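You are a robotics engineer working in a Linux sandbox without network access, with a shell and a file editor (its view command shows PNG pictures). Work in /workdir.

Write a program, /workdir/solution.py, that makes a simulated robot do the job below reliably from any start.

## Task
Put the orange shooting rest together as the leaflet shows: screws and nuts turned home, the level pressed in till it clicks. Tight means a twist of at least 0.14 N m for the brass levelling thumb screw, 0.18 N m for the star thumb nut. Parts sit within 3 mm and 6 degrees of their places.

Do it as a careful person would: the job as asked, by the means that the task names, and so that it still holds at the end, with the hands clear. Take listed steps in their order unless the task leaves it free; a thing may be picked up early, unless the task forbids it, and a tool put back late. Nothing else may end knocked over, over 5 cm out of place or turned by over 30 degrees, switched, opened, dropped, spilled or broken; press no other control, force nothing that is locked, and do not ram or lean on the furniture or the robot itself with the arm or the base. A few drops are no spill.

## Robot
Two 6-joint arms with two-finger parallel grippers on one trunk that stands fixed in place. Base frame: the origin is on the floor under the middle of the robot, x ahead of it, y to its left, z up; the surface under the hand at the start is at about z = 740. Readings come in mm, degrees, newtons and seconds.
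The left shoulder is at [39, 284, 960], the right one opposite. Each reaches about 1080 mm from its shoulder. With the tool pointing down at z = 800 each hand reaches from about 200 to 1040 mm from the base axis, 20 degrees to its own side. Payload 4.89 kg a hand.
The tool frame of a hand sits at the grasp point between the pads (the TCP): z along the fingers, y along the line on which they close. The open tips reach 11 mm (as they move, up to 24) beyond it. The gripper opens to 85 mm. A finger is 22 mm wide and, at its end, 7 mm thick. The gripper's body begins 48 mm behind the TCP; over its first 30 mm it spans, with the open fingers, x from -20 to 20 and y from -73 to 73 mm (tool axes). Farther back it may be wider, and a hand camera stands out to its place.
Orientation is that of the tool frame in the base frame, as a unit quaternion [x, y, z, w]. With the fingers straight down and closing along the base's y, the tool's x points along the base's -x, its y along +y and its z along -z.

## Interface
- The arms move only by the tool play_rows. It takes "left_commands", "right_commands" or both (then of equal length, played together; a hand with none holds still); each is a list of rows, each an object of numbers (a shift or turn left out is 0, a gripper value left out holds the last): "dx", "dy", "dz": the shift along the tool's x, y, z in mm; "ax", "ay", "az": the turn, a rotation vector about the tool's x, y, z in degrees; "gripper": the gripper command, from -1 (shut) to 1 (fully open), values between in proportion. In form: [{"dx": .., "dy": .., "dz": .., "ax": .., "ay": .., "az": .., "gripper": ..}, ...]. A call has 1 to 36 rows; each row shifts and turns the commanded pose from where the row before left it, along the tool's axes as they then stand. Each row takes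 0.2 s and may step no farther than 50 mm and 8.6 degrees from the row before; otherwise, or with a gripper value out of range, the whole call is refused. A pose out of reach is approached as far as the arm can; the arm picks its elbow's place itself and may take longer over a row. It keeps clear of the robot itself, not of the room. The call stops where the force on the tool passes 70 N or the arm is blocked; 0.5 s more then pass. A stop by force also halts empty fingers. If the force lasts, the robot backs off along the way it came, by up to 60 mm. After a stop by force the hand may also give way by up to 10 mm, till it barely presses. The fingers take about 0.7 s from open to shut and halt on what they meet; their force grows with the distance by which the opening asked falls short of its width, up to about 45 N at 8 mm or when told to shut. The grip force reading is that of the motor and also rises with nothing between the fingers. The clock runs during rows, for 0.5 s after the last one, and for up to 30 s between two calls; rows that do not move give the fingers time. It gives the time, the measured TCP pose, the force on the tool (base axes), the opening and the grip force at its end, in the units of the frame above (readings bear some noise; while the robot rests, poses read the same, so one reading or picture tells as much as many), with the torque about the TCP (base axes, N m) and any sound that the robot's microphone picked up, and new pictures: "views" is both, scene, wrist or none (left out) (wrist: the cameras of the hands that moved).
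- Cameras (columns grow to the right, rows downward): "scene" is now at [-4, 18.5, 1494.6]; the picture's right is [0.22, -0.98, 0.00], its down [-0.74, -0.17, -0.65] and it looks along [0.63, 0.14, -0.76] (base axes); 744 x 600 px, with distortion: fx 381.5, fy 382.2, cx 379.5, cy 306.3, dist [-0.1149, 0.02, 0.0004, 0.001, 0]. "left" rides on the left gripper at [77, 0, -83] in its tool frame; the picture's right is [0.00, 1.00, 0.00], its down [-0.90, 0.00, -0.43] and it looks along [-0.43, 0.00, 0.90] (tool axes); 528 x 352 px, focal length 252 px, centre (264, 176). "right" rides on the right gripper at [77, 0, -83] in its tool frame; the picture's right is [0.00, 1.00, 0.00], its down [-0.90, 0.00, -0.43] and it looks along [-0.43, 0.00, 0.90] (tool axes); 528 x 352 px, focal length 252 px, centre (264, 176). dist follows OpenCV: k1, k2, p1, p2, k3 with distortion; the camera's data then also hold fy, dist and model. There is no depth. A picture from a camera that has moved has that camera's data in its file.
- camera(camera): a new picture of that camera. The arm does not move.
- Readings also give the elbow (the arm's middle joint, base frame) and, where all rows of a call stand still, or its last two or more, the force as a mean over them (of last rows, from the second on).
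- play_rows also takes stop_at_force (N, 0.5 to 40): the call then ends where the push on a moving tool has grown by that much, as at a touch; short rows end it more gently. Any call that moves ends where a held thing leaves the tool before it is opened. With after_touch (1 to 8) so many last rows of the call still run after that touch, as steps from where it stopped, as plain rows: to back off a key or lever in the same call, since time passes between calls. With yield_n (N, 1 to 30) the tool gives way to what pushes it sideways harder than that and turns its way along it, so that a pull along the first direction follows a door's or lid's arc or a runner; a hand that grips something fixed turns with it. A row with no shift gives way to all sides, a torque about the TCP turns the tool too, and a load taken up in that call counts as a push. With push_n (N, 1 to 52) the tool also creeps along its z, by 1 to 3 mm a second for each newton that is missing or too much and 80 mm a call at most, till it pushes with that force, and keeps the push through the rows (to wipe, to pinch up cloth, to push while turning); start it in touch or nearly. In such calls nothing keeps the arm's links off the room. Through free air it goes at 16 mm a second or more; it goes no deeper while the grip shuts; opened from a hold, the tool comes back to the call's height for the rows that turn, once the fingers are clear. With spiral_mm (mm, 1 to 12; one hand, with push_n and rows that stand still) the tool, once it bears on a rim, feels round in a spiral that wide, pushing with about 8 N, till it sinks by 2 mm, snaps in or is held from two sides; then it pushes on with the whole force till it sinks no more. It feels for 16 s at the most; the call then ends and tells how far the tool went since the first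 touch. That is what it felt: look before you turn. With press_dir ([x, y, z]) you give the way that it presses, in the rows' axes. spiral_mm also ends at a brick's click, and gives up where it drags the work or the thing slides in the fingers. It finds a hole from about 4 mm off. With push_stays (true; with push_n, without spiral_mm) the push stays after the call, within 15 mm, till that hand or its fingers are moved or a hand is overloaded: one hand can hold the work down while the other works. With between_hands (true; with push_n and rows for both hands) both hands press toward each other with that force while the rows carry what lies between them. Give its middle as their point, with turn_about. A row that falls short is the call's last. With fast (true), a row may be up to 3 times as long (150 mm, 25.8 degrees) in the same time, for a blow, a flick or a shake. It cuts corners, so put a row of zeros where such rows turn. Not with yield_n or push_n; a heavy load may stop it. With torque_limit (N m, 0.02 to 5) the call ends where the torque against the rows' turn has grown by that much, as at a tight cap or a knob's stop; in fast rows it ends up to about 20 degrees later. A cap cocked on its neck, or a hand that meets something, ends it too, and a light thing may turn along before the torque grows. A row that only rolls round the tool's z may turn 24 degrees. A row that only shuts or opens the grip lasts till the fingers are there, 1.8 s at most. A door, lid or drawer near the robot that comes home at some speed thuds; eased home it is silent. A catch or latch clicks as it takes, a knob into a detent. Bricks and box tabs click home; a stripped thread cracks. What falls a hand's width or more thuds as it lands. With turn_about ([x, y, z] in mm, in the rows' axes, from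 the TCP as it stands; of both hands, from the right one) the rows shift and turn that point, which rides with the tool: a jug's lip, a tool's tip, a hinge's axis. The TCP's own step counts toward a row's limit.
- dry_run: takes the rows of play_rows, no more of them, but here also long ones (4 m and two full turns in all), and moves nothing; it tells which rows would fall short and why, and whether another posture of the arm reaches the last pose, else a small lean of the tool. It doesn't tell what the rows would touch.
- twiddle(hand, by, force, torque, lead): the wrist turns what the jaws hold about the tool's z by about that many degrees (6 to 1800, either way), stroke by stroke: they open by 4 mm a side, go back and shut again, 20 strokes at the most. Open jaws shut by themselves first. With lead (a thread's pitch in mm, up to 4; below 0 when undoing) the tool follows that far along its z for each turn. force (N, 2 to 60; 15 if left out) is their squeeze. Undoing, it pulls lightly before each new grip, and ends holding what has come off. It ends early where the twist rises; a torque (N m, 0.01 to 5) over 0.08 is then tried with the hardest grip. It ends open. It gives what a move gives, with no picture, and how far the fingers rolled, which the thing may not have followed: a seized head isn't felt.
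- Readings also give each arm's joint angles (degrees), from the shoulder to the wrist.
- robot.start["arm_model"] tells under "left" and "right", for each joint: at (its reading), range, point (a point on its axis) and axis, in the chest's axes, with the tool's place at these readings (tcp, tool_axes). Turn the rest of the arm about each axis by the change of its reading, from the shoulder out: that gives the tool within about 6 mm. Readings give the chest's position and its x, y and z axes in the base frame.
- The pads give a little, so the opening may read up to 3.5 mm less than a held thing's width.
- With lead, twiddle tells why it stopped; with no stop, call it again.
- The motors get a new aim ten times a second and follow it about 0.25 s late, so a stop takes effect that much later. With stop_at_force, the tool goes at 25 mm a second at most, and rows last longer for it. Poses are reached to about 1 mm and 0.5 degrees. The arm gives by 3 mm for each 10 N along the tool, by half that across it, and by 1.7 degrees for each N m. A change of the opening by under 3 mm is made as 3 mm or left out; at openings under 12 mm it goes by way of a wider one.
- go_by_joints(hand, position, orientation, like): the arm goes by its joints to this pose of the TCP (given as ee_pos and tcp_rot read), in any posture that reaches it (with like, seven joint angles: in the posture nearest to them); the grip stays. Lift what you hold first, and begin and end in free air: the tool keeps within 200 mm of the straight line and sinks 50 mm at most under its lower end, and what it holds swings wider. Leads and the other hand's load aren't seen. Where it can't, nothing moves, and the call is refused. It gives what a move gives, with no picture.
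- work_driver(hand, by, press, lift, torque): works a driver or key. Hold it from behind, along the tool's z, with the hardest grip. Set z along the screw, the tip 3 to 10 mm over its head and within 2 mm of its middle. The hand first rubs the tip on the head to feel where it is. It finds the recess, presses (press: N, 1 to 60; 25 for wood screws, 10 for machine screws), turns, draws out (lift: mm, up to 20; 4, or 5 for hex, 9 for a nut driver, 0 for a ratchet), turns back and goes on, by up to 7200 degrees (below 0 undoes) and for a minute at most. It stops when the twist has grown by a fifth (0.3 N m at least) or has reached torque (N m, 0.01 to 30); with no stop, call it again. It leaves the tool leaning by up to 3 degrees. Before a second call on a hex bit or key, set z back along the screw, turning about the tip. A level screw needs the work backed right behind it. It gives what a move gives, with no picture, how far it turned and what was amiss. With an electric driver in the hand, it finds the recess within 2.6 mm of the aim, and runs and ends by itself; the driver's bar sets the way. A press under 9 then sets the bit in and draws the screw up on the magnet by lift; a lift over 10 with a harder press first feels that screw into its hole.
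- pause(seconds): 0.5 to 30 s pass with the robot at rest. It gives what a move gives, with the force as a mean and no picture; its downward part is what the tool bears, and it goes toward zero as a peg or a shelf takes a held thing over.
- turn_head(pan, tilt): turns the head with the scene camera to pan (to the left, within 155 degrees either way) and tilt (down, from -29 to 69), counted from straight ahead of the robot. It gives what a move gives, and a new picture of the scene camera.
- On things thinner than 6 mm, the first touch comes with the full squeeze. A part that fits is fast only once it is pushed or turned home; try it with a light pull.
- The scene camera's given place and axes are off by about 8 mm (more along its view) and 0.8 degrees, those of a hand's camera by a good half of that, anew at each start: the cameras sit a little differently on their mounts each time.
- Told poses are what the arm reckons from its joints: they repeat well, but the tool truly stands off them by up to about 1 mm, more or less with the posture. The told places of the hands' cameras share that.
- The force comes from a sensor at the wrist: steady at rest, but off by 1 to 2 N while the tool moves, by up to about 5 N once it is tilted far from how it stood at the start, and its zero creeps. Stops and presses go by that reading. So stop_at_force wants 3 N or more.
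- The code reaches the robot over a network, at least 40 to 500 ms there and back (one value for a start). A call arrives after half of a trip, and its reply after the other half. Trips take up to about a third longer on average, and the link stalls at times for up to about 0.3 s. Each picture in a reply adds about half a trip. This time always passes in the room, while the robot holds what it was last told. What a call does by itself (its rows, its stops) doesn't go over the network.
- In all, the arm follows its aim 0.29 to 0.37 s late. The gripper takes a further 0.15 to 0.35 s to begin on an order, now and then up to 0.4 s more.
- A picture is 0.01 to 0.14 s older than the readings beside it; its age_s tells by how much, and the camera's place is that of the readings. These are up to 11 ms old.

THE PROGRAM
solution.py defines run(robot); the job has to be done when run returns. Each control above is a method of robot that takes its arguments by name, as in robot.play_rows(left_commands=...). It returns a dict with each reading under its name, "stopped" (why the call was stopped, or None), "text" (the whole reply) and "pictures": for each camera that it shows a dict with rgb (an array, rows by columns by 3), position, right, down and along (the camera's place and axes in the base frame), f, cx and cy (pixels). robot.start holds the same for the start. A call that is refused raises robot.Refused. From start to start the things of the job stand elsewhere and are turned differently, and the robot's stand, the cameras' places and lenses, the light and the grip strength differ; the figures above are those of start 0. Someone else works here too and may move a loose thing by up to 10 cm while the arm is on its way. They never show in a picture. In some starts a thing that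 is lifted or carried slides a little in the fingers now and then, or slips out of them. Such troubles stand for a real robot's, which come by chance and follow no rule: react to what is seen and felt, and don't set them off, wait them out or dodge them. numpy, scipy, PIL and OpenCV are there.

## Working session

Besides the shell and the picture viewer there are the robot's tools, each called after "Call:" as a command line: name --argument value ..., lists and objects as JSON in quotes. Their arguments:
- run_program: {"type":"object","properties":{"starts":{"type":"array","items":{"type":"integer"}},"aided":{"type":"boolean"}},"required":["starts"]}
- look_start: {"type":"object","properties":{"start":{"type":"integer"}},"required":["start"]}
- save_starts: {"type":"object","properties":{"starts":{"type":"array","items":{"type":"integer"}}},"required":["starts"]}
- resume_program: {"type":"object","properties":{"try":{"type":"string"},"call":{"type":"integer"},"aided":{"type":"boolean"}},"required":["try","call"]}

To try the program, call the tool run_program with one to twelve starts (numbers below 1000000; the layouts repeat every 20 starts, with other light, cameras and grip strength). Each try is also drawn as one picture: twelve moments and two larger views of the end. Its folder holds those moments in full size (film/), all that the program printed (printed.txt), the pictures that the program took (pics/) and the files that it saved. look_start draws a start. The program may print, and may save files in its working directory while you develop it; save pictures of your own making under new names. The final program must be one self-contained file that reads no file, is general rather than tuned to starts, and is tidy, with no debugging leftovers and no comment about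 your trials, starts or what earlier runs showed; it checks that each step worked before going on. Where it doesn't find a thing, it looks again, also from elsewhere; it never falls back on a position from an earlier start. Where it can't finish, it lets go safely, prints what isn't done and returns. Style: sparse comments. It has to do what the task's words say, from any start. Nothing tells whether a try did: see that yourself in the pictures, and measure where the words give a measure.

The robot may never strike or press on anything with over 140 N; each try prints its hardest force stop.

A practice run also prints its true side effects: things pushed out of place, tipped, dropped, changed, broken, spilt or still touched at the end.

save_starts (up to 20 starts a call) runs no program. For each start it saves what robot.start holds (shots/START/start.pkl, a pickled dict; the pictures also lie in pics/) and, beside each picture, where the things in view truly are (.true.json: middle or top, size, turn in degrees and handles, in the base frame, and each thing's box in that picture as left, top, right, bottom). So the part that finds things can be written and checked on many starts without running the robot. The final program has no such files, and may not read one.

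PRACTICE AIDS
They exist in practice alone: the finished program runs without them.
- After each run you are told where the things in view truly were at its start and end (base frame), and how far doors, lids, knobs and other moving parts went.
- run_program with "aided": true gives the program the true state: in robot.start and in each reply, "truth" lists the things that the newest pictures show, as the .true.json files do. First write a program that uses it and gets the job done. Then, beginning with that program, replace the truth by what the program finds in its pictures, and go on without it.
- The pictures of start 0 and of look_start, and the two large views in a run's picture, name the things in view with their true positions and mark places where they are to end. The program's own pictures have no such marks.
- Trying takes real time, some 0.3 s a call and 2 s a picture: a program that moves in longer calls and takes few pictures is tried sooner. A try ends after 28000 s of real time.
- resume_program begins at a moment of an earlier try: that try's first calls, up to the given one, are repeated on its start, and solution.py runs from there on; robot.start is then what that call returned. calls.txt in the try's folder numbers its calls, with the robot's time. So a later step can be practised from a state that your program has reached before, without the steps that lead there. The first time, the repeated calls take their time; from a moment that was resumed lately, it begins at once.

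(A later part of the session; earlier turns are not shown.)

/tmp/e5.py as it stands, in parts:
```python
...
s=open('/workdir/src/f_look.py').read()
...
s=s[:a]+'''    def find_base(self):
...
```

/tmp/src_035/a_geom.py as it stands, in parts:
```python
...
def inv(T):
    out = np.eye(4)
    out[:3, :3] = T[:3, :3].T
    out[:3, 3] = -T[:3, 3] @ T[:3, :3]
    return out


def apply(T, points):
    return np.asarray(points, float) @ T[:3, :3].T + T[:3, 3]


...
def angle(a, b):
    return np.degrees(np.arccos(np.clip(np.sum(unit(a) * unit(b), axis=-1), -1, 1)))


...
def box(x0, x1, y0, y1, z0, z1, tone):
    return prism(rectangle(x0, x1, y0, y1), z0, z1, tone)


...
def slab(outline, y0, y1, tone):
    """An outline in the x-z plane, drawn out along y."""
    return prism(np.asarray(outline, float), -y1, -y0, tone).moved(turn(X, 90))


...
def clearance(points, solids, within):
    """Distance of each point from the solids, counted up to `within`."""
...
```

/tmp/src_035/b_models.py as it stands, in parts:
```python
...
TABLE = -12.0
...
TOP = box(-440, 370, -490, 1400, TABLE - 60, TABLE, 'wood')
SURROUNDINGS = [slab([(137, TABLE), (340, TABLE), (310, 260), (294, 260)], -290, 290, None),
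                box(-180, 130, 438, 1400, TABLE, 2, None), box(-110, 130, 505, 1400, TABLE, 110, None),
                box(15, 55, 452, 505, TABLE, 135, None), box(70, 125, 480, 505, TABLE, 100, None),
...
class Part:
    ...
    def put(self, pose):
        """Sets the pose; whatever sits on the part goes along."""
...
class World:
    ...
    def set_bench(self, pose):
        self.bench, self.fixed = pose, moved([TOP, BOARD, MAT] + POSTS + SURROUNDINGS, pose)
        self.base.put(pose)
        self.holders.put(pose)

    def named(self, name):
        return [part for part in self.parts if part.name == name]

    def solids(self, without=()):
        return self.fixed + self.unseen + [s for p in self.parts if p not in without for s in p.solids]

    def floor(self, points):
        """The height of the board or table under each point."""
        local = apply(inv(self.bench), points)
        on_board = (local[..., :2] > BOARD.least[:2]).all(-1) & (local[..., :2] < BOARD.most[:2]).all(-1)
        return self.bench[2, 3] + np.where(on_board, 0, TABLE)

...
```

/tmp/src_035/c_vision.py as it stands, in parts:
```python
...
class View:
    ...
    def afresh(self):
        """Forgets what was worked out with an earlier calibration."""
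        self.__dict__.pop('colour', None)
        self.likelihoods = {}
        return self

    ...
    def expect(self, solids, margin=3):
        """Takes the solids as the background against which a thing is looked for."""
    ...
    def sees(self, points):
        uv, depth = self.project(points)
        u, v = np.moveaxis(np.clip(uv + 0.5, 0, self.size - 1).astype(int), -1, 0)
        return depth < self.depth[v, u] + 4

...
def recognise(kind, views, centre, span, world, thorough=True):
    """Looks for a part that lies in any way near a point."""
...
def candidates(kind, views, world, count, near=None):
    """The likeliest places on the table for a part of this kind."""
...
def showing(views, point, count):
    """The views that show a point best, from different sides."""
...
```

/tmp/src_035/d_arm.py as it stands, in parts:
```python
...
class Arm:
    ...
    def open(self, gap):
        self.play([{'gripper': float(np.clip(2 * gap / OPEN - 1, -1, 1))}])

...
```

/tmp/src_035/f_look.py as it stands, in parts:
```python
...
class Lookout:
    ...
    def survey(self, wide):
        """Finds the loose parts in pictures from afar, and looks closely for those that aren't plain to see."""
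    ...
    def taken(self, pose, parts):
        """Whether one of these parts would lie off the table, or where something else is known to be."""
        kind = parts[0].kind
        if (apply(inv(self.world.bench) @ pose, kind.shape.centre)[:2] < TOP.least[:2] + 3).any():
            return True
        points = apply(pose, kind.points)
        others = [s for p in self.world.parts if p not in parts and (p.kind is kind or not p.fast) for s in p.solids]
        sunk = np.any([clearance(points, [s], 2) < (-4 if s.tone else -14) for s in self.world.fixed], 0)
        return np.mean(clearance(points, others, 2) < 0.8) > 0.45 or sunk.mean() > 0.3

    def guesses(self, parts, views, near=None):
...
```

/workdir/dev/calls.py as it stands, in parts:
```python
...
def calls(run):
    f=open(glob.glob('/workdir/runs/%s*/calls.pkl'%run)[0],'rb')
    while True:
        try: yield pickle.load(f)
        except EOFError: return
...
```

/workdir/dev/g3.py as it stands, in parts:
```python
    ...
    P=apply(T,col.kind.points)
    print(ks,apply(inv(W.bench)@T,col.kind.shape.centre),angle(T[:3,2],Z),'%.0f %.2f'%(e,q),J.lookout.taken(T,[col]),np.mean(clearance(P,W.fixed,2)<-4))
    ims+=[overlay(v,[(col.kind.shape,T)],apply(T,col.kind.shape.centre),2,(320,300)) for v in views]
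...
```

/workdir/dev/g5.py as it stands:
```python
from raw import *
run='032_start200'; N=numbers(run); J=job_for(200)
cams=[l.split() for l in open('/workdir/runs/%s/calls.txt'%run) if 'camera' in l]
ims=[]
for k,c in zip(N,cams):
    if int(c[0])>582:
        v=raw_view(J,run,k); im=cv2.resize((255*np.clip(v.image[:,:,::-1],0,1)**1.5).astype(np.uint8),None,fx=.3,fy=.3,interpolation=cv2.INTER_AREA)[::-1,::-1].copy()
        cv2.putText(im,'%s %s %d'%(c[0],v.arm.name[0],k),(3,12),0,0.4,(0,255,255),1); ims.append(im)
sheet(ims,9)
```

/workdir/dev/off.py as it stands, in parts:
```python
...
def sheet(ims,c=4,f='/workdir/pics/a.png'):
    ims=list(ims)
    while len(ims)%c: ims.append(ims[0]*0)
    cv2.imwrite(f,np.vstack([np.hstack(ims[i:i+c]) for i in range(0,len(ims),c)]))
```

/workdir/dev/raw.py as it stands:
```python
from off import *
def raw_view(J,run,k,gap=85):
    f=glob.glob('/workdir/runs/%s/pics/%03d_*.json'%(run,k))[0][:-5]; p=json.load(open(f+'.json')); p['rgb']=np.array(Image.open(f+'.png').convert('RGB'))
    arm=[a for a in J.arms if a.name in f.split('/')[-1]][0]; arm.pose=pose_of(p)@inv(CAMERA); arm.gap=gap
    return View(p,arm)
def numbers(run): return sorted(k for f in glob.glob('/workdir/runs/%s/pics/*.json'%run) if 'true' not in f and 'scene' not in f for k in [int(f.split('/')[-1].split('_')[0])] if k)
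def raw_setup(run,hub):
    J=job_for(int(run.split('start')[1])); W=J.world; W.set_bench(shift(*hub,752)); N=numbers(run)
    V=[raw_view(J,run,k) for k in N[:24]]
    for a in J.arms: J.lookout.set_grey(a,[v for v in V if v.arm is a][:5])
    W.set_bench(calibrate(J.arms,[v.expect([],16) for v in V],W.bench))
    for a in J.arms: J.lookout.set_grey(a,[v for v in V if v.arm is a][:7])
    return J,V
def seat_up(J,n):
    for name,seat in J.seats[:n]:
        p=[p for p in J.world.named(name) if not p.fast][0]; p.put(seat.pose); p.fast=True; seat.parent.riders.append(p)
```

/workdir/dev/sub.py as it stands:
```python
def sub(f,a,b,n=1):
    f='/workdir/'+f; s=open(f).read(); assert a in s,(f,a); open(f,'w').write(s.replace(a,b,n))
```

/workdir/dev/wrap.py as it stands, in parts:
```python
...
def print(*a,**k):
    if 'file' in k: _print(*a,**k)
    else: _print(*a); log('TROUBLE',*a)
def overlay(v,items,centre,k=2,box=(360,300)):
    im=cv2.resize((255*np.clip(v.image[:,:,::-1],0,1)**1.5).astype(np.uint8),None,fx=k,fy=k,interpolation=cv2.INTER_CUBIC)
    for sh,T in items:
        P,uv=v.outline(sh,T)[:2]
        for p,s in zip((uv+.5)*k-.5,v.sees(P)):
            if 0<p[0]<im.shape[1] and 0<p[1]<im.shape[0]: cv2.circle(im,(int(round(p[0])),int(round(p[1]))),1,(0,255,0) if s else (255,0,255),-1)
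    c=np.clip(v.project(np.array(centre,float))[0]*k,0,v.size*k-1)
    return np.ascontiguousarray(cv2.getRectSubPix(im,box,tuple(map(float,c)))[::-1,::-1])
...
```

Call:
run_program --starts '[403,404,406,407,408,411,415,417]'

```text
start 403: the program ran to its end; ended at 2270 s after 669 calls; force stops 0; side effects: none; picture: runs/035_start403/film.png
truly, at the start (base frame, mm): brass thrust ring middle [630.0, 285.0, 764.0], turned -90.0 degrees; height wheel middle [640.0, 405.0, 767.0], turned -90.0 degrees; square column middle [734.0, 242.0, 799.0], turned -17.0 degrees; black bag cradle middle [782.0, -318.0, 781.0], turned -147.0 degrees; red tipped stop pin middle [760.0, 415.0, 798.0], turned -90.0 degrees; steel side jaw middle [589.0, -251.0, 766.0], turned -121.0 degrees; white nylon washer middle [595.0, -315.0, 765.0], turned -90.0 degrees; steel side jaw middle [470.0, -63.0, 761.0], turned 148.0 degrees; white nylon washer middle [540.0, -315.0, 765.0], turned -90.0 degrees; leather sand bag middle [725.0, -110.0, 780.0], turned 0.0 degrees; brass levelling thumb screw middle [544.0, 281.0, 767.0], turned -65.0 degrees; brass levelling thumb screw middle [436.0, 119.0, 751.0], turned -91.0 degrees; brass levelling thumb screw middle [433.0, 415.0, 751.0], turned -99.0 degrees; round spirit level middle [453.0, 186.0, 749.0], turned -51.0 degrees; star thumb nut middle [442.0, 46.0, 756.0], turned -135.0 degrees; star thumb nut middle [496.0, -161.0, 768.0], turned 130.0 degrees
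truly, at the end (base frame, mm): brass thrust ring middle [675.0, 70.0, 810.0], turned -106.0 degrees; height wheel middle [675.0, 60.0, 819.0], turned -91.0 degrees; square column middle [674.0, 71.0, 823.0], turned 0.0 degrees; black bag cradle middle [702.0, 71.0, 869.0], turned -90.0 degrees; red tipped stop pin middle [750.0, 70.0, 918.0], turned -120.0 degrees; steel side jaw middle [674.0, 6.0, 892.0], turned -91.0 degrees; steel side jaw middle [675.0, 136.0, 892.0], turned 90.0 degrees; leather sand bag middle [675.0, 71.0, 906.0], turned 90.0 degrees; brass levelling thumb screw middle [550.0, 71.0, 777.0], turned -180.0 degrees; brass levelling thumb screw middle [736.0, -38.0, 777.0], turned -158.0 degrees; brass levelling thumb screw middle [738.0, 178.0, 777.0], turned -161.0 degrees; round spirit level middle [600.0, 71.0, 798.0], turned -65.0 degrees; star thumb nut middle [675.0, 139.0, 901.0], turned -165.0 degrees; star thumb nut middle [674.0, 3.0, 901.0], turned 82.0 degrees; patch tin middle [565.0, 690.0, 767.0], turned -90.0 degrees; brass rod guide middle [565.0, 595.0, 767.0], turned -90.0 degrees
The shooting rest is put together.

start 404: the program ran to its end; ended at 2536 s after 892 calls; force stops 0; side effects: none; picture: runs/035_start404/film.png
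truly, at the start (base frame, mm): brass thrust ring middle [780.0, 185.0, 764.0], turned -90.0 degrees; height wheel middle [790.0, 305.0, 767.0], turned -90.0 degrees; square column middle [900.0, 190.0, 803.0], turned -90.0 degrees; black bag cradle middle [944.0, -398.0, 781.0], turned -58.0 degrees; red tipped stop pin middle [910.0, 315.0, 798.0], turned -90.0 degrees; steel side jaw middle [610.0, -33.0, 754.0], turned 93.0 degrees; white nylon washer middle [745.0, -415.0, 765.0], turned -90.0 degrees; steel side jaw middle [677.0, -481.0, 762.0], turned -157.0 degrees; white nylon washer middle [690.0, -415.0, 765.0], turned -90.0 degrees; leather sand bag middle [869.0, -235.0, 780.0], turned 21.0 degrees; brass levelling thumb screw middle [649.0, 351.0, 767.0], turned 86.0 degrees; brass levelling thumb screw middle [610.0, 252.0, 751.0], turned 95.0 degrees; brass levelling thumb screw middle [662.0, 130.0, 767.0], turned 77.0 degrees; round spirit level middle [592.0, 185.0, 749.0], turned -99.0 degrees; star thumb nut middle [697.0, -187.0, 768.0], turned 73.0 degrees; star thumb nut middle [585.0, 129.0, 756.0], turned -161.0 degrees
truly, at the end (base frame, mm): brass thrust ring middle [825.0, -30.0, 810.0], turned -105.0 degrees; height wheel middle [825.0, -41.0, 819.0], turned -90.0 degrees; square column middle [825.0, -30.0, 823.0], turned -91.0 degrees; black bag cradle middle [852.0, -30.0, 869.0], turned -90.0 degrees; red tipped stop pin middle [901.0, -30.0, 918.0], turned -107.0 degrees; steel side jaw middle [825.0, -95.0, 892.0], turned -89.0 degrees; steel side jaw middle [825.0, 35.0, 892.0], turned 90.0 degrees; leather sand bag middle [825.0, -30.0, 906.0], turned 90.0 degrees; brass levelling thumb screw middle [700.0, -30.0,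 777.0], turned 166.0 degrees; brass levelling thumb screw middle [887.0, 79.0, 777.0], turned 170.0 degrees; brass levelling thumb screw middle [888.0, -138.0, 777.0], turned 170.0 degrees; round spirit level middle [750.0, -30.0, 798.0], turned -112.0 degrees; star thumb nut middle [825.0, 38.0, 901.0], turned 47.0 degrees; star thumb nut middle [825.0, -98.0, 901.0], turned -59.0 degrees; patch tin middle [715.0, 590.0, 767.0], turned -90.0 degrees
The shooting rest is put together.

start 406: the program ran to its end; ended at 2746 s after 810 calls; force stops 0; side effects: none; picture: runs/035_start406/film.png
truly, at the start (base frame, mm): brass thrust ring middle [580.0, 285.0, 764.0], turned -90.0 degrees; height wheel middle [590.0, 405.0, 767.0], turned -90.0 degrees; square column middle [656.0, 259.0, 799.0], turned -114.0 degrees; black bag cradle middle [738.0, -268.0, 781.0], turned -54.0 degrees; red tipped stop pin middle [710.0, 415.0, 798.0], turned -90.0 degrees; steel side jaw middle [430.0, -168.0, 762.0], turned -156.0 degrees; white nylon washer middle [545.0, -315.0, 765.0], turned -90.0 degrees; steel side jaw middle [385.0, -331.0, 754.0], turned 160.0 degrees; white nylon washer middle [490.0, -315.0, 765.0], turned -90.0 degrees; leather sand bag middle [675.0, -110.0, 780.0], turned 0.0 degrees; brass levelling thumb screw middle [528.0, 408.0, 766.0], turned 3.0 degrees; brass levelling thumb screw middle [415.0, 219.0, 751.0], turned 180.0 degrees; brass levelling thumb screw middle [512.0, 283.0, 767.0], turned -56.0 degrees; round spirit level middle [420.0, 389.0, 749.0], turned -179.0 degrees; star thumb nut middle [511.0, -112.0, 768.0], turned -152.0 degrees; star thumb nut middle [387.0, -278.0, 754.0], turned 63.0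 degrees
truly, at the end (base frame, mm): height wheel middle [624.0, 59.0, 819.0], turned -91.0 degrees; square column middle [624.0, 70.0, 823.0], turned -90.0 degrees; black bag cradle middle [652.0, 70.0, 869.0], turned -90.0 degrees; red tipped stop pin middle [701.0, 70.0, 918.0], turned -120.0 degrees; steel side jaw middle [624.0, 135.0, 892.0], turned 91.0 degrees; steel side jaw middle [625.0, 5.0, 892.0], turned -89.0 degrees; leather sand bag middle [626.0, 70.0, 906.0], turned 90.0 degrees; brass levelling thumb screw middle [500.0, 71.0, 777.0], turned 51.0 degrees; brass levelling thumb screw middle [688.0, 178.0, 777.0], turned 129.0 degrees; brass levelling thumb screw middle [686.0, -39.0, 776.0], turned -150.0 degrees; round spirit level middle [550.0, 71.0, 798.0], turned 166.0 degrees; star thumb nut middle [624.0, 138.0, 901.0], turned -167.0 degrees; star thumb nut middle [625.0, 2.0, 901.0], turned 157.0 degrees; patch tin middle [515.0, 690.0, 767.0], turned -90.0 degrees; brass rod guide middle [515.0, 595.0, 767.0], turned -90.0 degrees; red spout cap middle [610.0, 695.0, 772.0], turned -90.0 degrees
A setback: the screw is not where it was.
A setback: the jaw slipped out of the fingers.
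The shooting rest is put together.

start 407: the program ran to its end; ended at 2172 s after 614 calls; force stops 0; side effects: none; picture: runs/035_start407/film.png
truly, at the start (base frame, mm): brass thrust ring middle [730.0, 235.0, 764.0], turned -90.0 degrees; height wheel middle [740.0, 355.0, 767.0], turned -90.0 degrees; square column middle [830.0, 182.0, 799.0], turned 1.0 degrees; black bag cradle middle [824.0, -305.0, 775.0], turned -129.0 degrees; red tipped stop pin middle [860.0, 365.0, 798.0], turned -90.0 degrees; steel side jaw middle [656.0, -155.0, 766.0], turned 106.0 degrees; white nylon washer middle [695.0, -365.0, 765.0], turned -90.0 degrees; steel side jaw middle [581.0, -250.0, 762.0], turned 64.0 degrees; white nylon washer middle [640.0, -365.0, 765.0], turned -90.0 degrees; leather sand bag middle [793.0, -158.0, 780.0], turned -3.0 degrees; brass levelling thumb screw middle [560.0, 355.0, 751.0], turned 27.0 degrees; brass levelling thumb screw middle [539.0, 416.0, 751.0], turned -47.0 degrees; brass levelling thumb screw middle [595.0, -53.0, 767.0], turned -161.0 degrees; round spirit level middle [538.0, -25.0, 749.0], turned -35.0 degrees; star thumb nut middle [541.0, 92.0, 756.0], turned 142.0 degrees; star thumb nut middle [538.0, 168.0, 756.0], turned 21.0 degrees
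truly, at the end (base frame, mm): height wheel middle [774.0, 10.0, 819.0], turned -91.0 degrees; square column middle [774.0, 21.0, 823.0], turned -1.0 degrees; black bag cradle middle [802.0, 20.0, 869.0], turned -91.0 degrees; red tipped stop pin middle [850.0, 20.0, 918.0], turned -107.0 degrees; steel side jaw middle [776.0, 86.0, 892.0], turned 89.0 degrees; steel side jaw middle [774.0, -44.0, 892.0], turned -92.0 degrees; leather sand bag middle [774.0, 21.0, 906.0], turned 89.0 degrees; brass levelling thumb screw middle [649.0, 20.0, 777.0], turned 69.0 degrees; brass levelling thumb screw middle [837.0, 129.0, 777.0], turned -104.0 degrees; brass levelling thumb screw middle [837.0, -88.0, 777.0], turned -147.0 degrees; round spirit level middle [699.0, 20.0, 798.0], turned -37.0 degrees; star thumb nut middle [774.0, -47.0, 901.0], turned 83.0 degrees; star thumb nut middle [776.0, 89.0, 901.0], turned -22.0 degrees; patch tin middle [665.0, 640.0, 767.0], turned -90.0 degrees; brass rod guide middle [665.0, 545.0, 767.0], turned -90.0 degrees
The shooting rest is put together.

start 408: the program ran to its end; ended at 2133 s after 653 calls; force stops 0; side effects: none; picture: runs/035_start408/film.png
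truly, at the start (base frame, mm): brass thrust ring middle [680.0, 335.0, 764.0], turned -90.0 degrees; height wheel middle [690.0, 455.0, 767.0], turned -90.0 degrees; square column middle [800.0, 340.0, 803.0], turned -90.0 degrees; black bag cradle middle [803.0, -290.0, 784.0], turned -147.0 degrees; red tipped stop pin middle [810.0, 465.0, 798.0], turned -90.0 degrees; steel side jaw middle [491.0, -261.0, 754.0], turned 72.0 degrees; white nylon washer middle [645.0, -265.0, 765.0], turned -90.0 degrees; steel side jaw middle [513.0, -163.0, 754.0], turned -59.0 degrees; white nylon washer middle [590.0, -265.0, 765.0], turned -90.0 degrees; leather sand bag middle [808.0, -91.0, 780.0], turned -77.0 degrees; brass levelling thumb screw middle [489.0, 460.0, 755.0], turned 86.0 degrees; brass levelling thumb screw middle [478.0, 360.0, 751.0], turned -106.0 degrees; brass levelling thumb screw middle [517.0, 434.0, 754.0], turned 134.0 degrees; round spirit level middle [534.0, 299.0, 749.0], turned 19.0 degrees; star thumb nut middle [482.0, 28.0, 756.0], turned 40.0 degrees; star thumb nut middle [583.0, -125.0, 768.0], turned 114.0 degrees
truly, at the end (base frame, mm): brass thrust ring middle [724.0, 120.0, 810.0], turned -106.0 degrees; height wheel middle [724.0, 110.0, 819.0], turned -91.0 degrees; square column middle [723.0, 121.0, 823.0], turned -91.0 degrees; black bag cradle middle [751.0, 120.0, 869.0], turned -91.0 degrees; red tipped stop pin middle [800.0, 120.0, 918.0], turned -122.0 degrees; steel side jaw middle [723.0, 56.0, 892.0], turned -90.0 degrees; steel side jaw middle [724.0, 185.0, 892.0], turned 90.0 degrees; leather sand bag middle [724.0, 121.0, 906.0], turned -90.0 degrees; brass levelling thumb screw middle [599.0, 121.0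, 777.0], turned -116.0 degrees; brass levelling thumb screw middle [786.0, 228.0, 777.0], turned -175.0 degrees; brass levelling thumb screw middle [786.0, 12.0, 777.0], turned 80.0 degrees; round spirit level middle [649.0, 121.0, 798.0], turned 0.0 degrees; star thumb nut middle [725.0, 189.0, 901.0], turned 50.0 degrees; star thumb nut middle [723.0, 53.0, 901.0], turned 84.0 degrees; patch tin middle [615.0, 740.0, 767.0], turned -90.0 degrees; brass rod guide middle [615.0, 645.0, 767.0], turned -90.0 degrees
The shooting rest is put together.

start 411: the program ran to its end; ended at 2558 s after 829 calls; force stops 0; side effects: none; picture: runs/035_start411/film.png
truly, at the start (base frame, mm): brass thrust ring middle [680.0, 285.0, 764.0], turned -90.0 degrees; height wheel middle [690.0, 405.0, 767.0], turned -90.0 degrees; square column middle [774.0, 244.0, 799.0], turned -23.0 degrees; black bag cradle middle [819.0, -283.0, 781.0], turned 129.0 degrees; red tipped stop pin middle [810.0, 415.0, 798.0], turned -90.0 degrees; steel side jaw middle [517.0, -128.0, 754.0], turned -159.0 degrees; white nylon washer middle [645.0, -315.0, 765.0], turned -90.0 degrees; steel side jaw middle [620.0, -188.0, 766.0], turned -131.0 degrees; white nylon washer middle [590.0, -315.0, 765.0], turned -90.0 degrees; leather sand bag middle [775.0, -110.0, 780.0], turned 0.0 degrees; brass levelling thumb screw middle [493.0, 435.0, 751.0], turned 55.0 degrees; brass levelling thumb screw middle [515.0, 246.0, 751.0], turned 110.0 degrees; brass levelling thumb screw middle [476.0, 68.0, 755.0], turned -18.0 degrees; round spirit level middle [552.0, 399.0, 761.0], turned 121.0 degrees; star thumb nut middle [607.0, 291.0, 768.0], turned -41.0 degrees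; star thumb nut middle [534.0, -196.0, 756.0], turned -21.0 degrees
truly, at the end (base frame, mm): brass thrust ring middle [726.0, 72.0, 810.0], turned -105.0 degrees; height wheel middle [726.0, 60.0, 819.0], turned -91.0 degrees; square column middle [725.0, 71.0, 823.0], turned 90.0 degrees; black bag cradle middle [753.0, 71.0, 869.0], turned -91.0 degrees; red tipped stop pin middle [801.0, 70.0, 918.0], turned -121.0 degrees; steel side jaw middle [724.0, 6.0, 892.0], turned -92.0 degrees; steel side jaw middle [727.0, 136.0, 892.0], turned 89.0 degrees; leather sand bag middle [725.0, 71.0, 906.0], turned 89.0 degrees; brass levelling thumb screw middle [601.0, 71.0, 777.0], turned -10.0 degrees; brass levelling thumb screw middle [788.0, -37.0, 777.0], turned 144.0 degrees; brass levelling thumb screw middle [788.0, 179.0, 777.0], turned -23.0 degrees; round spirit level middle [651.0, 71.0, 798.0], turned -61.0 degrees; star thumb nut middle [727.0, 139.0, 901.0], turned -27.0 degrees; star thumb nut middle [725.0, 3.0, 901.0], turned -59.0 degrees; patch tin middle [615.0, 690.0, 767.0], turned -90.0 degrees; brass rod guide middle [615.0, 595.0, 767.0], turned -90.0 degrees
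A setback: the screw slipped out of the fingers.
A setback: the level slipped out of the fingers.
A setback: the column slipped out of the fingers.
The shooting rest is put together.

start 415: the program ran to its end; ended at 2168 s after 668 calls; force stops 0; side effects: none; picture: runs/035_start415/film.png
truly, at the start (base frame, mm): brass thrust ring middle [680.0, 235.0, 764.0], turned -90.0 degrees; height wheel middle [690.0, 355.0, 767.0], turned -90.0 degrees; square column middle [800.0, 205.0, 801.0], turned 119.0 degrees; black bag cradle middle [827.0, -310.0, 781.0], turned 166.0 degrees; red tipped stop pin middle [810.0, 365.0, 798.0], turned -90.0 degrees; steel side jaw middle [520.0, -206.0, 761.0], turned -123.0 degrees; white nylon washer middle [645.0, -365.0, 765.0], turned -90.0 degrees; steel side jaw middle [530.0, -413.0, 761.0], turned -6.0 degrees; white nylon washer middle [590.0, -365.0, 765.0], turned -90.0 degrees; leather sand bag middle [776.0, -150.0, 780.0], turned 4.0 degrees; brass levelling thumb screw middle [483.0, 338.0, 751.0], turned -89.0 degrees; brass levelling thumb screw middle [519.0, 214.0, 751.0], turned 53.0 degrees; brass levelling thumb screw middle [605.0, 273.0, 767.0], turned -149.0 degrees; round spirit level middle [513.0, -66.0, 749.0], turned -99.0 degrees; star thumb nut middle [498.0, 265.0, 756.0], turned -97.0 degrees; star thumb nut middle [550.0, 142.0, 768.0], turned -72.0 degrees
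truly, at the end (base frame, mm): brass thrust ring middle [725.0, 20.0, 810.0], turned -105.0 degrees; height wheel middle [725.0, 10.0, 819.0], turned -91.0 degrees; square column middle [725.0, 21.0, 823.0], turned -90.0 degrees; black bag cradle middle [752.0, 21.0, 869.0], turned -90.0 degrees; red tipped stop pin middle [801.0, 21.0, 918.0], turned -106.0 degrees; steel side jaw middle [725.0, 86.0, 892.0], turned 90.0 degrees; steel side jaw middle [725.0, -44.0, 892.0], turned -90.0 degrees; leather sand bag middle [725.0, 22.0, 906.0], turned 90.0 degrees; brass levelling thumb screw middle [787.0, 129.0, 777.0], turned 168.0 degrees; brass levelling thumb screw middle [787.0, -88.0, 777.0], turned 155.0 degrees; brass levelling thumb screw middle [600.0, 20.0, 777.0], turned 170.0 degrees; round spirit level middle [650.0, 20.0, 798.0], turned -83.0 degrees; star thumb nut middle [725.0, -47.0, 901.0], turned -130.0 degrees; star thumb nut middle [725.0, 89.0, 901.0], turned -96.0 degrees; patch tin middle [615.0, 640.0, 767.0], turned -90.0 degrees; brass rod guide middle [615.0, 545.0, 767.0], turned -90.0 degrees
The shooting rest is put together.

start 417: the program ran to its end; ended at 2145 s after 647 calls; force stops 0; side effects: none; picture: runs/035_start417/film.png
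truly, at the start (base frame, mm): brass thrust ring middle [730.0, 285.0, 764.0], turned -90.0 degrees; height wheel middle [740.0, 405.0, 767.0], turned -90.0 degrees; square column middle [797.0, 287.0, 799.0], turned 162.0 degrees; black bag cradle middle [845.0, -277.0, 781.0], turned 177.0 degrees; red tipped stop pin middle [860.0, 415.0, 798.0], turned -90.0 degrees; steel side jaw middle [698.0, -372.0, 763.0], turned 48.0 degrees; white nylon washer middle [695.0, -315.0, 765.0], turned -90.0 degrees; steel side jaw middle [580.0, -337.0, 762.0], turned 121.0 degrees; white nylon washer middle [640.0, -315.0, 765.0], turned -90.0 degrees; leather sand bag middle [776.0, -113.0, 780.0], turned 178.0 degrees; brass levelling thumb screw middle [649.0, 349.0, 779.0], turned -178.0 degrees; brass levelling thumb screw middle [608.0, 283.0, 767.0], turned -116.0 degrees; brass levelling thumb screw middle [597.0, 134.0, 756.0], turned -151.0 degrees; round spirit level middle [537.0, 199.0, 749.0], turned -46.0 degrees; star thumb nut middle [526.0, 43.0, 756.0], turned 83.0 degrees; star thumb nut middle [585.0, 209.0, 756.0], turned 113.0 degrees
truly, at the end (base frame, mm): brass thrust ring middle [774.0, 70.0, 810.0], turned -106.0 degrees; height wheel middle [775.0, 59.0, 819.0], turned -91.0 degrees; square column middle [774.0, 70.0, 823.0], turned 179.0 degrees; black bag cradle middle [802.0, 69.0, 869.0], turned -91.0 degrees; red tipped stop pin middle [850.0, 69.0, 918.0], turned -120.0 degrees; steel side jaw middle [773.0, 4.0, 892.0], turned -90.0 degrees; steel side jaw middle [775.0, 134.0, 892.0], turned 90.0 degrees; leather sand bag middle [775.0, 69.0, 906.0], turned -91.0 degrees; brass levelling thumb screw middle [837.0, 177.0, 777.0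], turned 169.0 degrees; brass levelling thumb screw middle [836.0, -39.0, 777.0], turned 90.0 degrees; brass levelling thumb screw middle [649.0, 71.0, 777.0], turned 35.0 degrees; round spirit level middle [699.0, 70.0, 798.0], turned -46.0 degrees; star thumb nut middle [773.0, 1.0, 901.0], turned -130.0 degrees; star thumb nut middle [775.0, 137.0, 901.0], turned 119.0 degrees; patch tin middle [665.0, 690.0, 767.0], turned -90.0 degrees; brass rod guide middle [665.0, 595.0, 767.0], turned -90.0 degrees
The shooting rest is put together.
```

View /workdir/runs/035_start404/film.png

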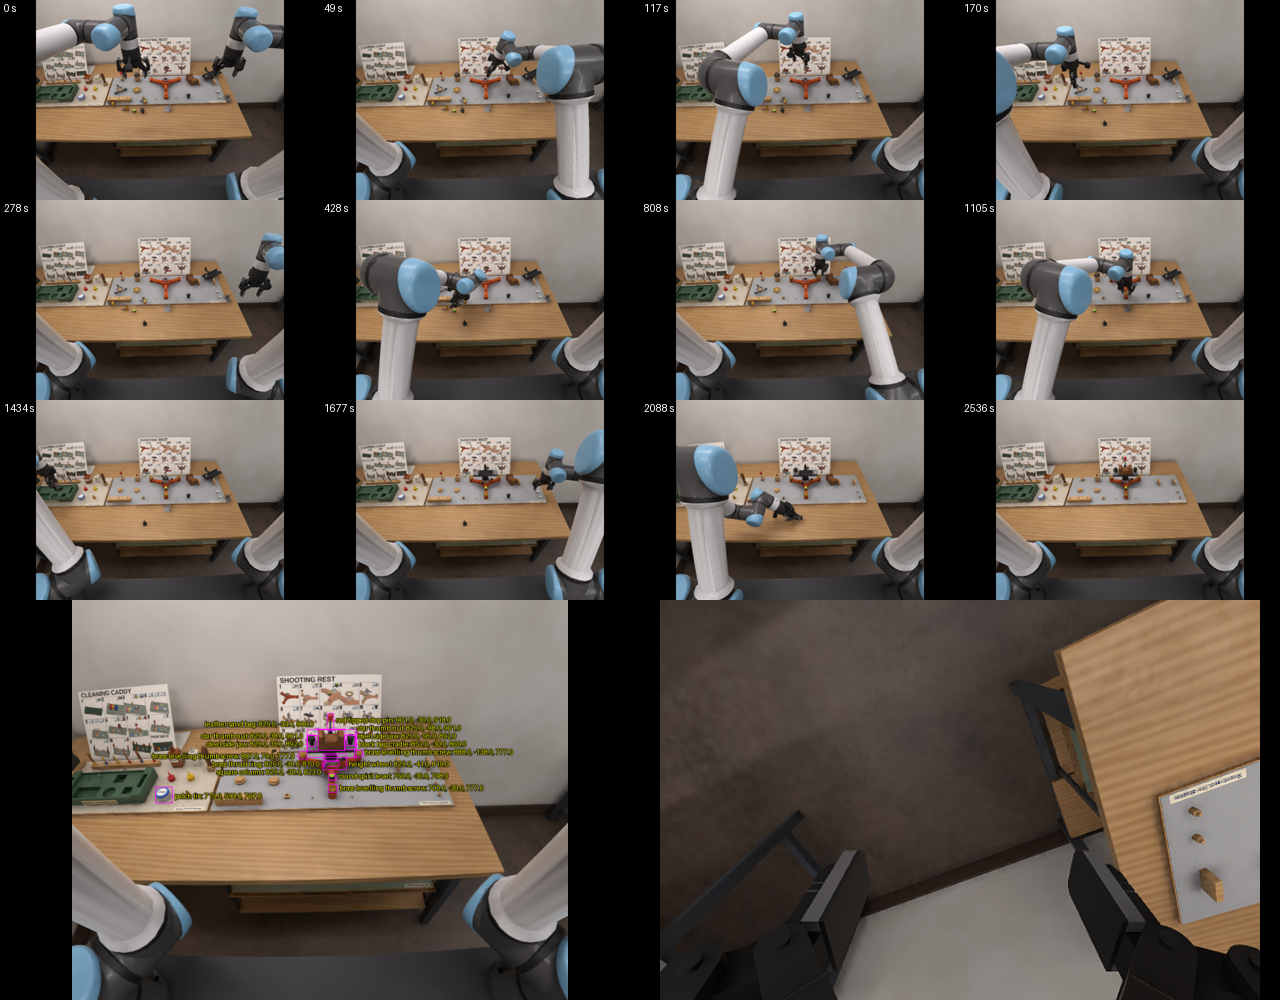

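```bash
cd /workdir; for r in 404 406 411; do echo $r; awk '$4=="twiddle"{printf "%s:%d ",$1,$2} END{print "end",$1}' runs/035_start$r/calls.txt; done; cd dev; sed -e "s/032_start200/035_start404/; s/job_for(200)/job_for(404)/; s/>582/>60/; s/fx=.3,fy=.3/fx=.2,fy=.2/; s/sheet(ims,9)/sheet(ims,14)/; s/'%s %s %d'%(c\[0\],v.arm.name\[0\],k)/c[0]/" g5.py > g6.py; python g6.py
```

```text
404
273:540 274:596 275:660 319:807 320:861 321:925 391:1105 393:1160 394:1222 720:1847 722:1866 724:1894 725:1914 727:1934 729:1963 730:1982 732:2002 734:2030 736:2044 809:2204 810:2222 811:2251 812:2270 813:2289 814:2318 815:2337 816:2355 818:2384 819:2398 end 892
406
84:252 86:308 87:371 131:527 132:584 133:647 229:901 230:955 231:1018 644:1999 645:2019 646:2047 648:2069 649:2088 651:2118 653:2139 655:2160 656:2188 658:2204 734:2387 736:2409 737:2437 738:2457 739:2477 740:2505 742:2527 744:2549 746:2579 748:2595 end 810
411
112:285 113:339 114:402 161:547 162:604 163:660 164:674 284:962 285:1017 286:1080 711:1947 713:1968 714:1996 716:2016 718:2038 720:2067 722:2088 723:2108 724:2137 726:2151 755:2224 756:2243 757:2271 758:2291 760:2311 761:2340 763:2361 764:2380 765:2408 766:2422 end 829
```

View /workdir/pics/a.png

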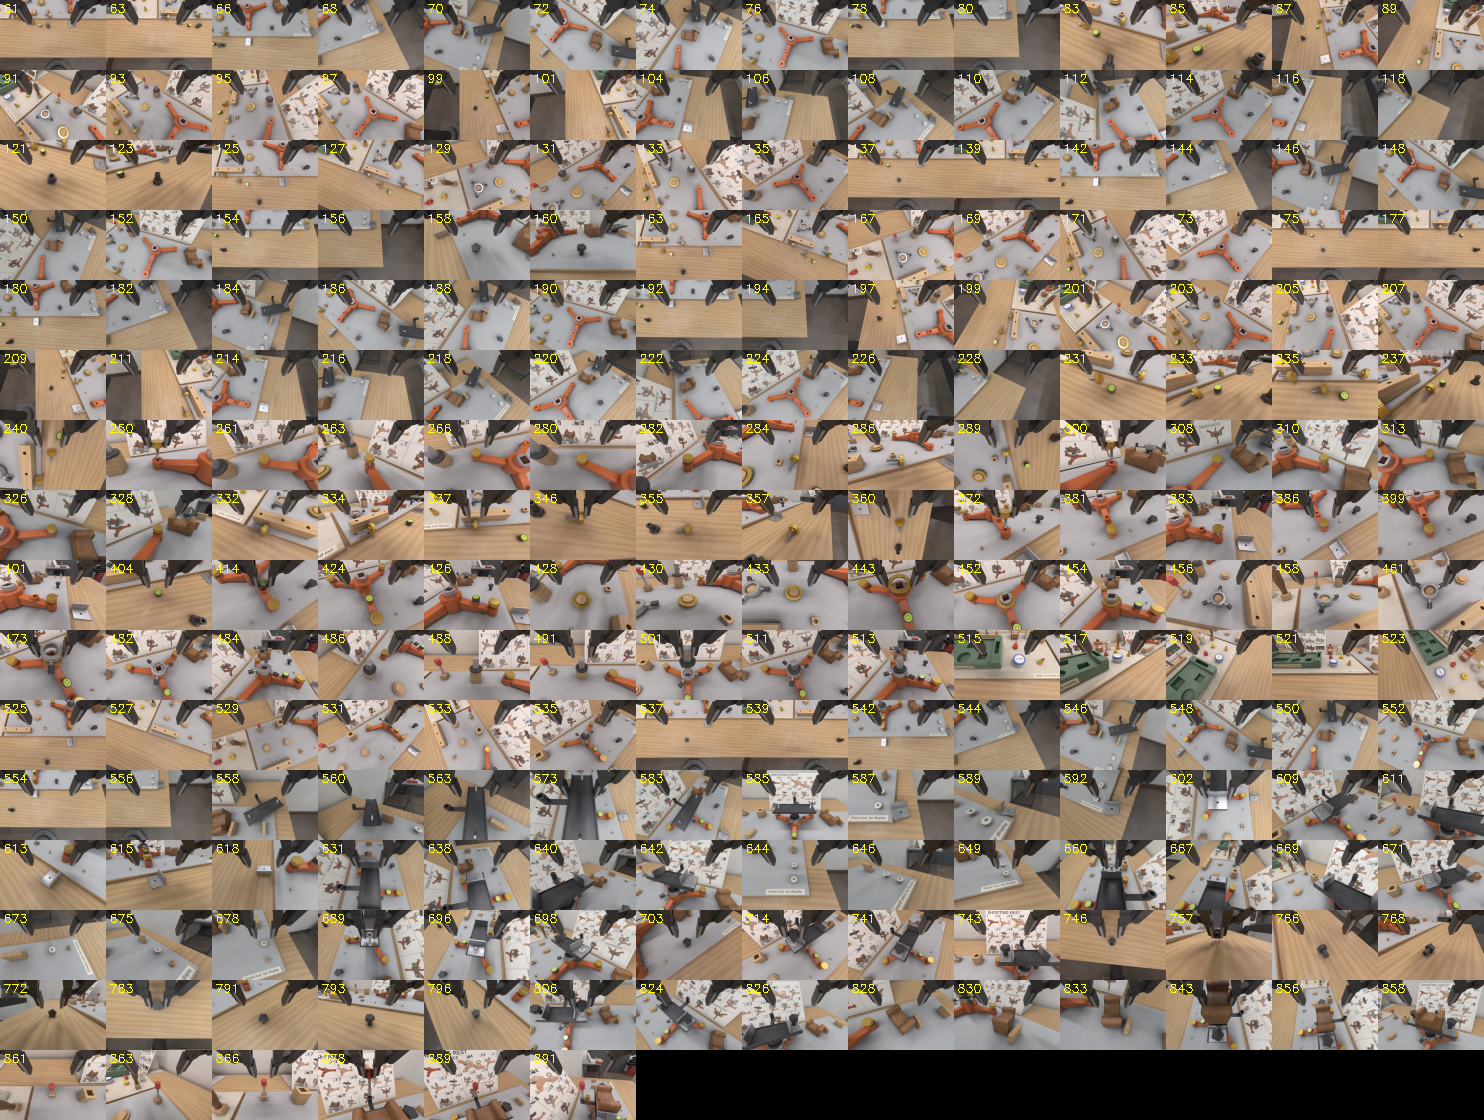

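```bash
cd /workdir/dev && cat > g7.py <<'EOF'
from raw import *
run='035_start404'; J,V=raw_setup(run,(825,-30)); W=J.world; L=J.lookout
N=numbers(run); cams=[int(l.split()[0]) for l in open('/workdir/runs/%s/calls.txt'%run) if 'camera' in l]
print(list(zip(N,cams))[:30])
wide=[v.afresh() for v in V[:2]+V[6:13]+V[17:24]]
log=[]
def find(part,wide=(),unmoved=0): print('find',part.name,None if part.pose is None else apply(inv(W.bench),part.centre))
L.find=find
g0=L.guesses
def guesses(parts,views,near=None):
    r=g0(parts,views,near); print(parts[0].name,[(apply(inv(W.bench)@T,parts[0].kind.shape.centre).round().tolist(),round(float(q),2)) for T,q in r[:4]]); return r
L.guesses=guesses
L.survey(wide)
cr=W.named('cradle')[0]
for a,b in ((50,81),(86,119),(124,157),(162,195),(196,229),(524,557)):
    views=[raw_view(J,run,k) for k,c in zip(N,cams) if a<=c<=b]; print(a,b,len(views)); guesses([cr],views)
EOF
time python g7.py
```

```text
[(4, 3), (6, 5), (8, 7), (11, 9), (14, 11), (16, 13), (19, 15), (21, 17), (23, 19), (26, 21), (28, 23), (31, 25), (36, 28), (38, 30), (41, 32), (43, 34), (46, 36), (48, 38), (50, 40), (53, 42), (55, 44), (58, 46), (63, 49), (65, 51), (67, 53), (70, 55), (72, 57), (75, 59), (77, 61), (79, 63)]
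ring [([-45.0, 215.0, 12.0], 0.87)]
wheel [([-35.0, 348.0, 14.0], 0.61)]
pin [([85.0, 345.0, 61.0], 0.72)]
washer []
cradle [([-130.0, 672.0, -11.0], 0.98)]
bag [([45.0, -205.0, 26.0], 0.67)]
column [([75.0, 220.0, 53.0], 0.78)]
screw [([-214.0, 269.0, 3.0], 0.73), ([-166.0, 148.0, 15.0], 0.6), ([-178.0, 369.0, 14.0], 0.54)]
nut []
level [([-239.0, 158.0, 16.0], 0.32)]
jaw [([-215.0, -10.0, -5.0], 0.83), ([84.0, -331.0, 18.0], 0.3)]
find washer None
find washer None
find nut None
find nut None
find level [-238.51  158.32   15.69]
find jaw [  84.14 -330.89   18.03]
50 81 15
cradle [([100.0, -379.0, 29.0], 0.64)]
86 119 16
cradle [([101.0, -380.0, 29.0], 0.63)]
124 157 16
cradle [([100.0, -379.0, 29.0], 0.65)]
162 195 16
cradle [([100.0, -379.0, 29.0], 0.64)]
196 229 16
cradle [([101.0, -380.0, 29.0], 0.62)]
524 557 16
cradle [([100.0, -379.0, 29.0], 0.65)]
real	0m39.118s
user	0m38.569s
sys	0m0.484s
```

```bash
cd /workdir && cat > /tmp/e3.py <<'EOF'
import sys; sys.path.insert(0,'dev')
from sub import sub
sub('src/f_look.py',"""        sunk = np.any([clearance(points, [s], 2) < (-4 if s.tone else -14) for s in self.world.fixed], 0)
        return np.mean(clearance(points, others, 2) < 0.8) > 0.45 or sunk.mean() > 0.3
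""","""        *bounds, leaflet = self.world.fixed
        sunk = (clearance(points, bounds, 2) < -4) | (clearance(points, [leaflet], 2) < -10)
        return np.mean(clearance(points, others, 2) < 0.8) > 0.45 or sunk.mean() > 0.3
""")
sub('src/b_models.py',"""SURROUNDINGS = [slab([(137, TABLE), (340, TABLE), (310, 260), (294, 260)], -290, 290, None),
                box(-180, 130, 438, 1400, TABLE, 2, None), box""","""LEAFLET = slab([(137, TABLE), (340, TABLE), (310, 260), (294, 260)], -290, 290, None)
SURROUNDINGS = [box(-180, 130, 438, 1400, TABLE, 2, None), box""")
sub('src/b_models.py',"POSTS + SURROUNDINGS, pose)","POSTS + SURROUNDINGS + [LEAFLET], pose)")
EOF
python /tmp/e3.py; cd dev; sed -i 's/V=\[raw_view(J,run,k) for k in N\[:24\]\]/V=[raw_view(J,run,k) for k in N[:22]]/; s/for a in J.arms: J.lookout.set_grey(a,\[v for v in V if v.arm is a\]\[:7\])/for a,c in zip(J.arms,(V[2:7],V[12:17])): J.lookout.set_grey(a,c)/' raw.py; sed -i 's/V\[:2\]+V\[6:13\]+V\[17:24\]/V[:2]+V[6:12]+V[16:22]/; s/guesses(\[cr\],views)/guesses(W.named("nut"),views); guesses(W.named("jaw"),views)/' g7.py; python g7.py
```

```text
[(4, 3), (6, 5), (8, 7), (11, 9), (14, 11), (16, 13), (19, 15), (21, 17), (23, 19), (26, 21), (28, 23), (31, 25), (36, 28), (38, 30), (41, 32), (43, 34), (46, 36), (48, 38), (50, 40), (53, 42), (55, 44), (58, 46), (63, 49), (65, 51), (67, 53), (70, 55), (72, 57), (75, 59), (77, 61), (79, 63)]
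ring [([-45.0, 215.0, 12.0], 0.87)]
wheel [([-35.0, 348.0, 14.0], 0.62)]
pin [([85.0, 345.0, 61.0], 0.72)]
washer [([-79.0, -385.0, 14.0], 0.88), ([-134.0, -385.0, 14.0], 0.83)]
cradle [([-134.0, 672.0, -11.0], 0.98)]
bag [([45.0, -206.0, 25.0], 0.69)]
column [([75.0, 220.0, 53.0], 0.78)]
screw [([-214.0, 269.0, 3.0], 0.74), ([-166.0, 148.0, 15.0], 0.58), ([-177.0, 369.0, 14.0], 0.55)]
nut []
level []
jaw [([-215.0, -10.0, -5.0], 0.83), ([-141.0, -448.0, 3.0], 0.61)]
find nut None
find nut None
find level None
50 81 15
nut [([-240.0, 159.0, 10.0], 0.66)]
jaw [([-215.0, -10.0, -5.0], 0.73), ([-142.0, -447.0, 3.0], 0.64)]
86 119 16
nut [([-334.0, 139.0, 1.0], 0.72), ([-128.0, -157.0, 21.0], 0.5)]
jaw [([-214.0, -10.0, -4.0], 0.9)]
124 157 16
nut [([-335.0, 139.0, -0.0], 0.65), ([-128.0, -157.0, 22.0], 0.52)]
jaw [([-215.0, -10.0, -5.0], 0.83), ([-142.0, -447.0, 3.0], 0.62)]
162 195 16
nut [([-335.0, 139.0, -0.0], 0.66), ([-128.0, -157.0, 22.0], 0.47)]
jaw [([-215.0, -10.0, -5.0], 0.83), ([-142.0, -447.0, 3.0], 0.65)]
196 229 16
nut [([-335.0, 139.0, 0.0], 0.72), ([-128.0, -157.0, 21.0], 0.48)]
jaw [([-214.0, -10.0, -4.0], 0.89)]
524 557 16
nut [([-335.0, 139.0, 1.0], 0.65)]
jaw [([-215.0, -10.0, -5.0], 0.84), ([-141.0, -448.0, 3.0], 0.63)]
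```

```bash
cd /workdir/dev && cat > g8.py <<'EOF'
from raw import *
run='035_start404'; J,V=raw_setup(run,(825,-30)); W=J.world; L=J.lookout
wide=[v.afresh() for v in V[:2]+V[6:12]+V[16:22]]
for n in ('ring','wheel','pin'):
    p=W.named(n)[0]; p.put(L.guesses([p],wide)[0][0])
cr=W.named('cradle')[0]; k=cr.kind
for v in wide: v.expect(W.solids([cr]))
ims=[]
for pt in candidates(k,wide,W,5):
    ch=showing(wide,pt,3)
    if not ch: print('none',pt); continue
    T,e,q=recognise(k,ch,pt,max(12,k.shape.radius/3),W,True); P=apply(T,k.points)
    print(apply(inv(W.bench),pt),apply(inv(W.bench)@T,k.shape.centre),angle(T[:3,2],Z),'%.0f %.2f'%(e,q),L.taken(T,[cr]),len(ch),[round(v.sees(P).mean(),2) for v in ch],np.mean(clearance(P,W.fixed,2)<-4),(P[:,2]-W.floor(P)).min())
    ims+=[overlay(v,[(k.shape,T)],apply(T,k.shape.centre),1,(330,260)) for v in ch[:2]]
sheet(ims,4)
EOF
python g8.py
```

```text
[-96.   698.    26.05] [-134.13  672.36  -10.96] 1.961822478742201e-05 52622680 0.98 False 1 [np.float64(0.5)] 0.2945205479452055 -28.02057114932404
[-316.    698.      8.04] [-345.02  668.98  -10.98] 0.0797656884906801 125566575 0.90 False 1 [np.float64(1.0)] 0.14579256360078277 -28.075291231488336
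[-280.    698.     26.04] [-316.44  675.3   -10.96] 3.373216349912504e-05 145335780 1.00 False 1 [np.float64(1.0)] 0.14579256360078277 -28.020570669379822
[ 100.   -378.     37.98] [ 100.41 -379.55   29.11] 0.4278211295665259 2338 0.68 False 3 [np.float64(0.95), np.float64(0.86), np.float64(0.79)] 0.0 0.014488293816157238
[ 112.   -402.     19.97] [ 100.41 -379.54   29.1 ] 0.46172269755359047 2340 0.68 False 3 [np.float64(0.95), np.float64(0.86), np.float64(0.79)] 0.0 0.003804889495199859
```

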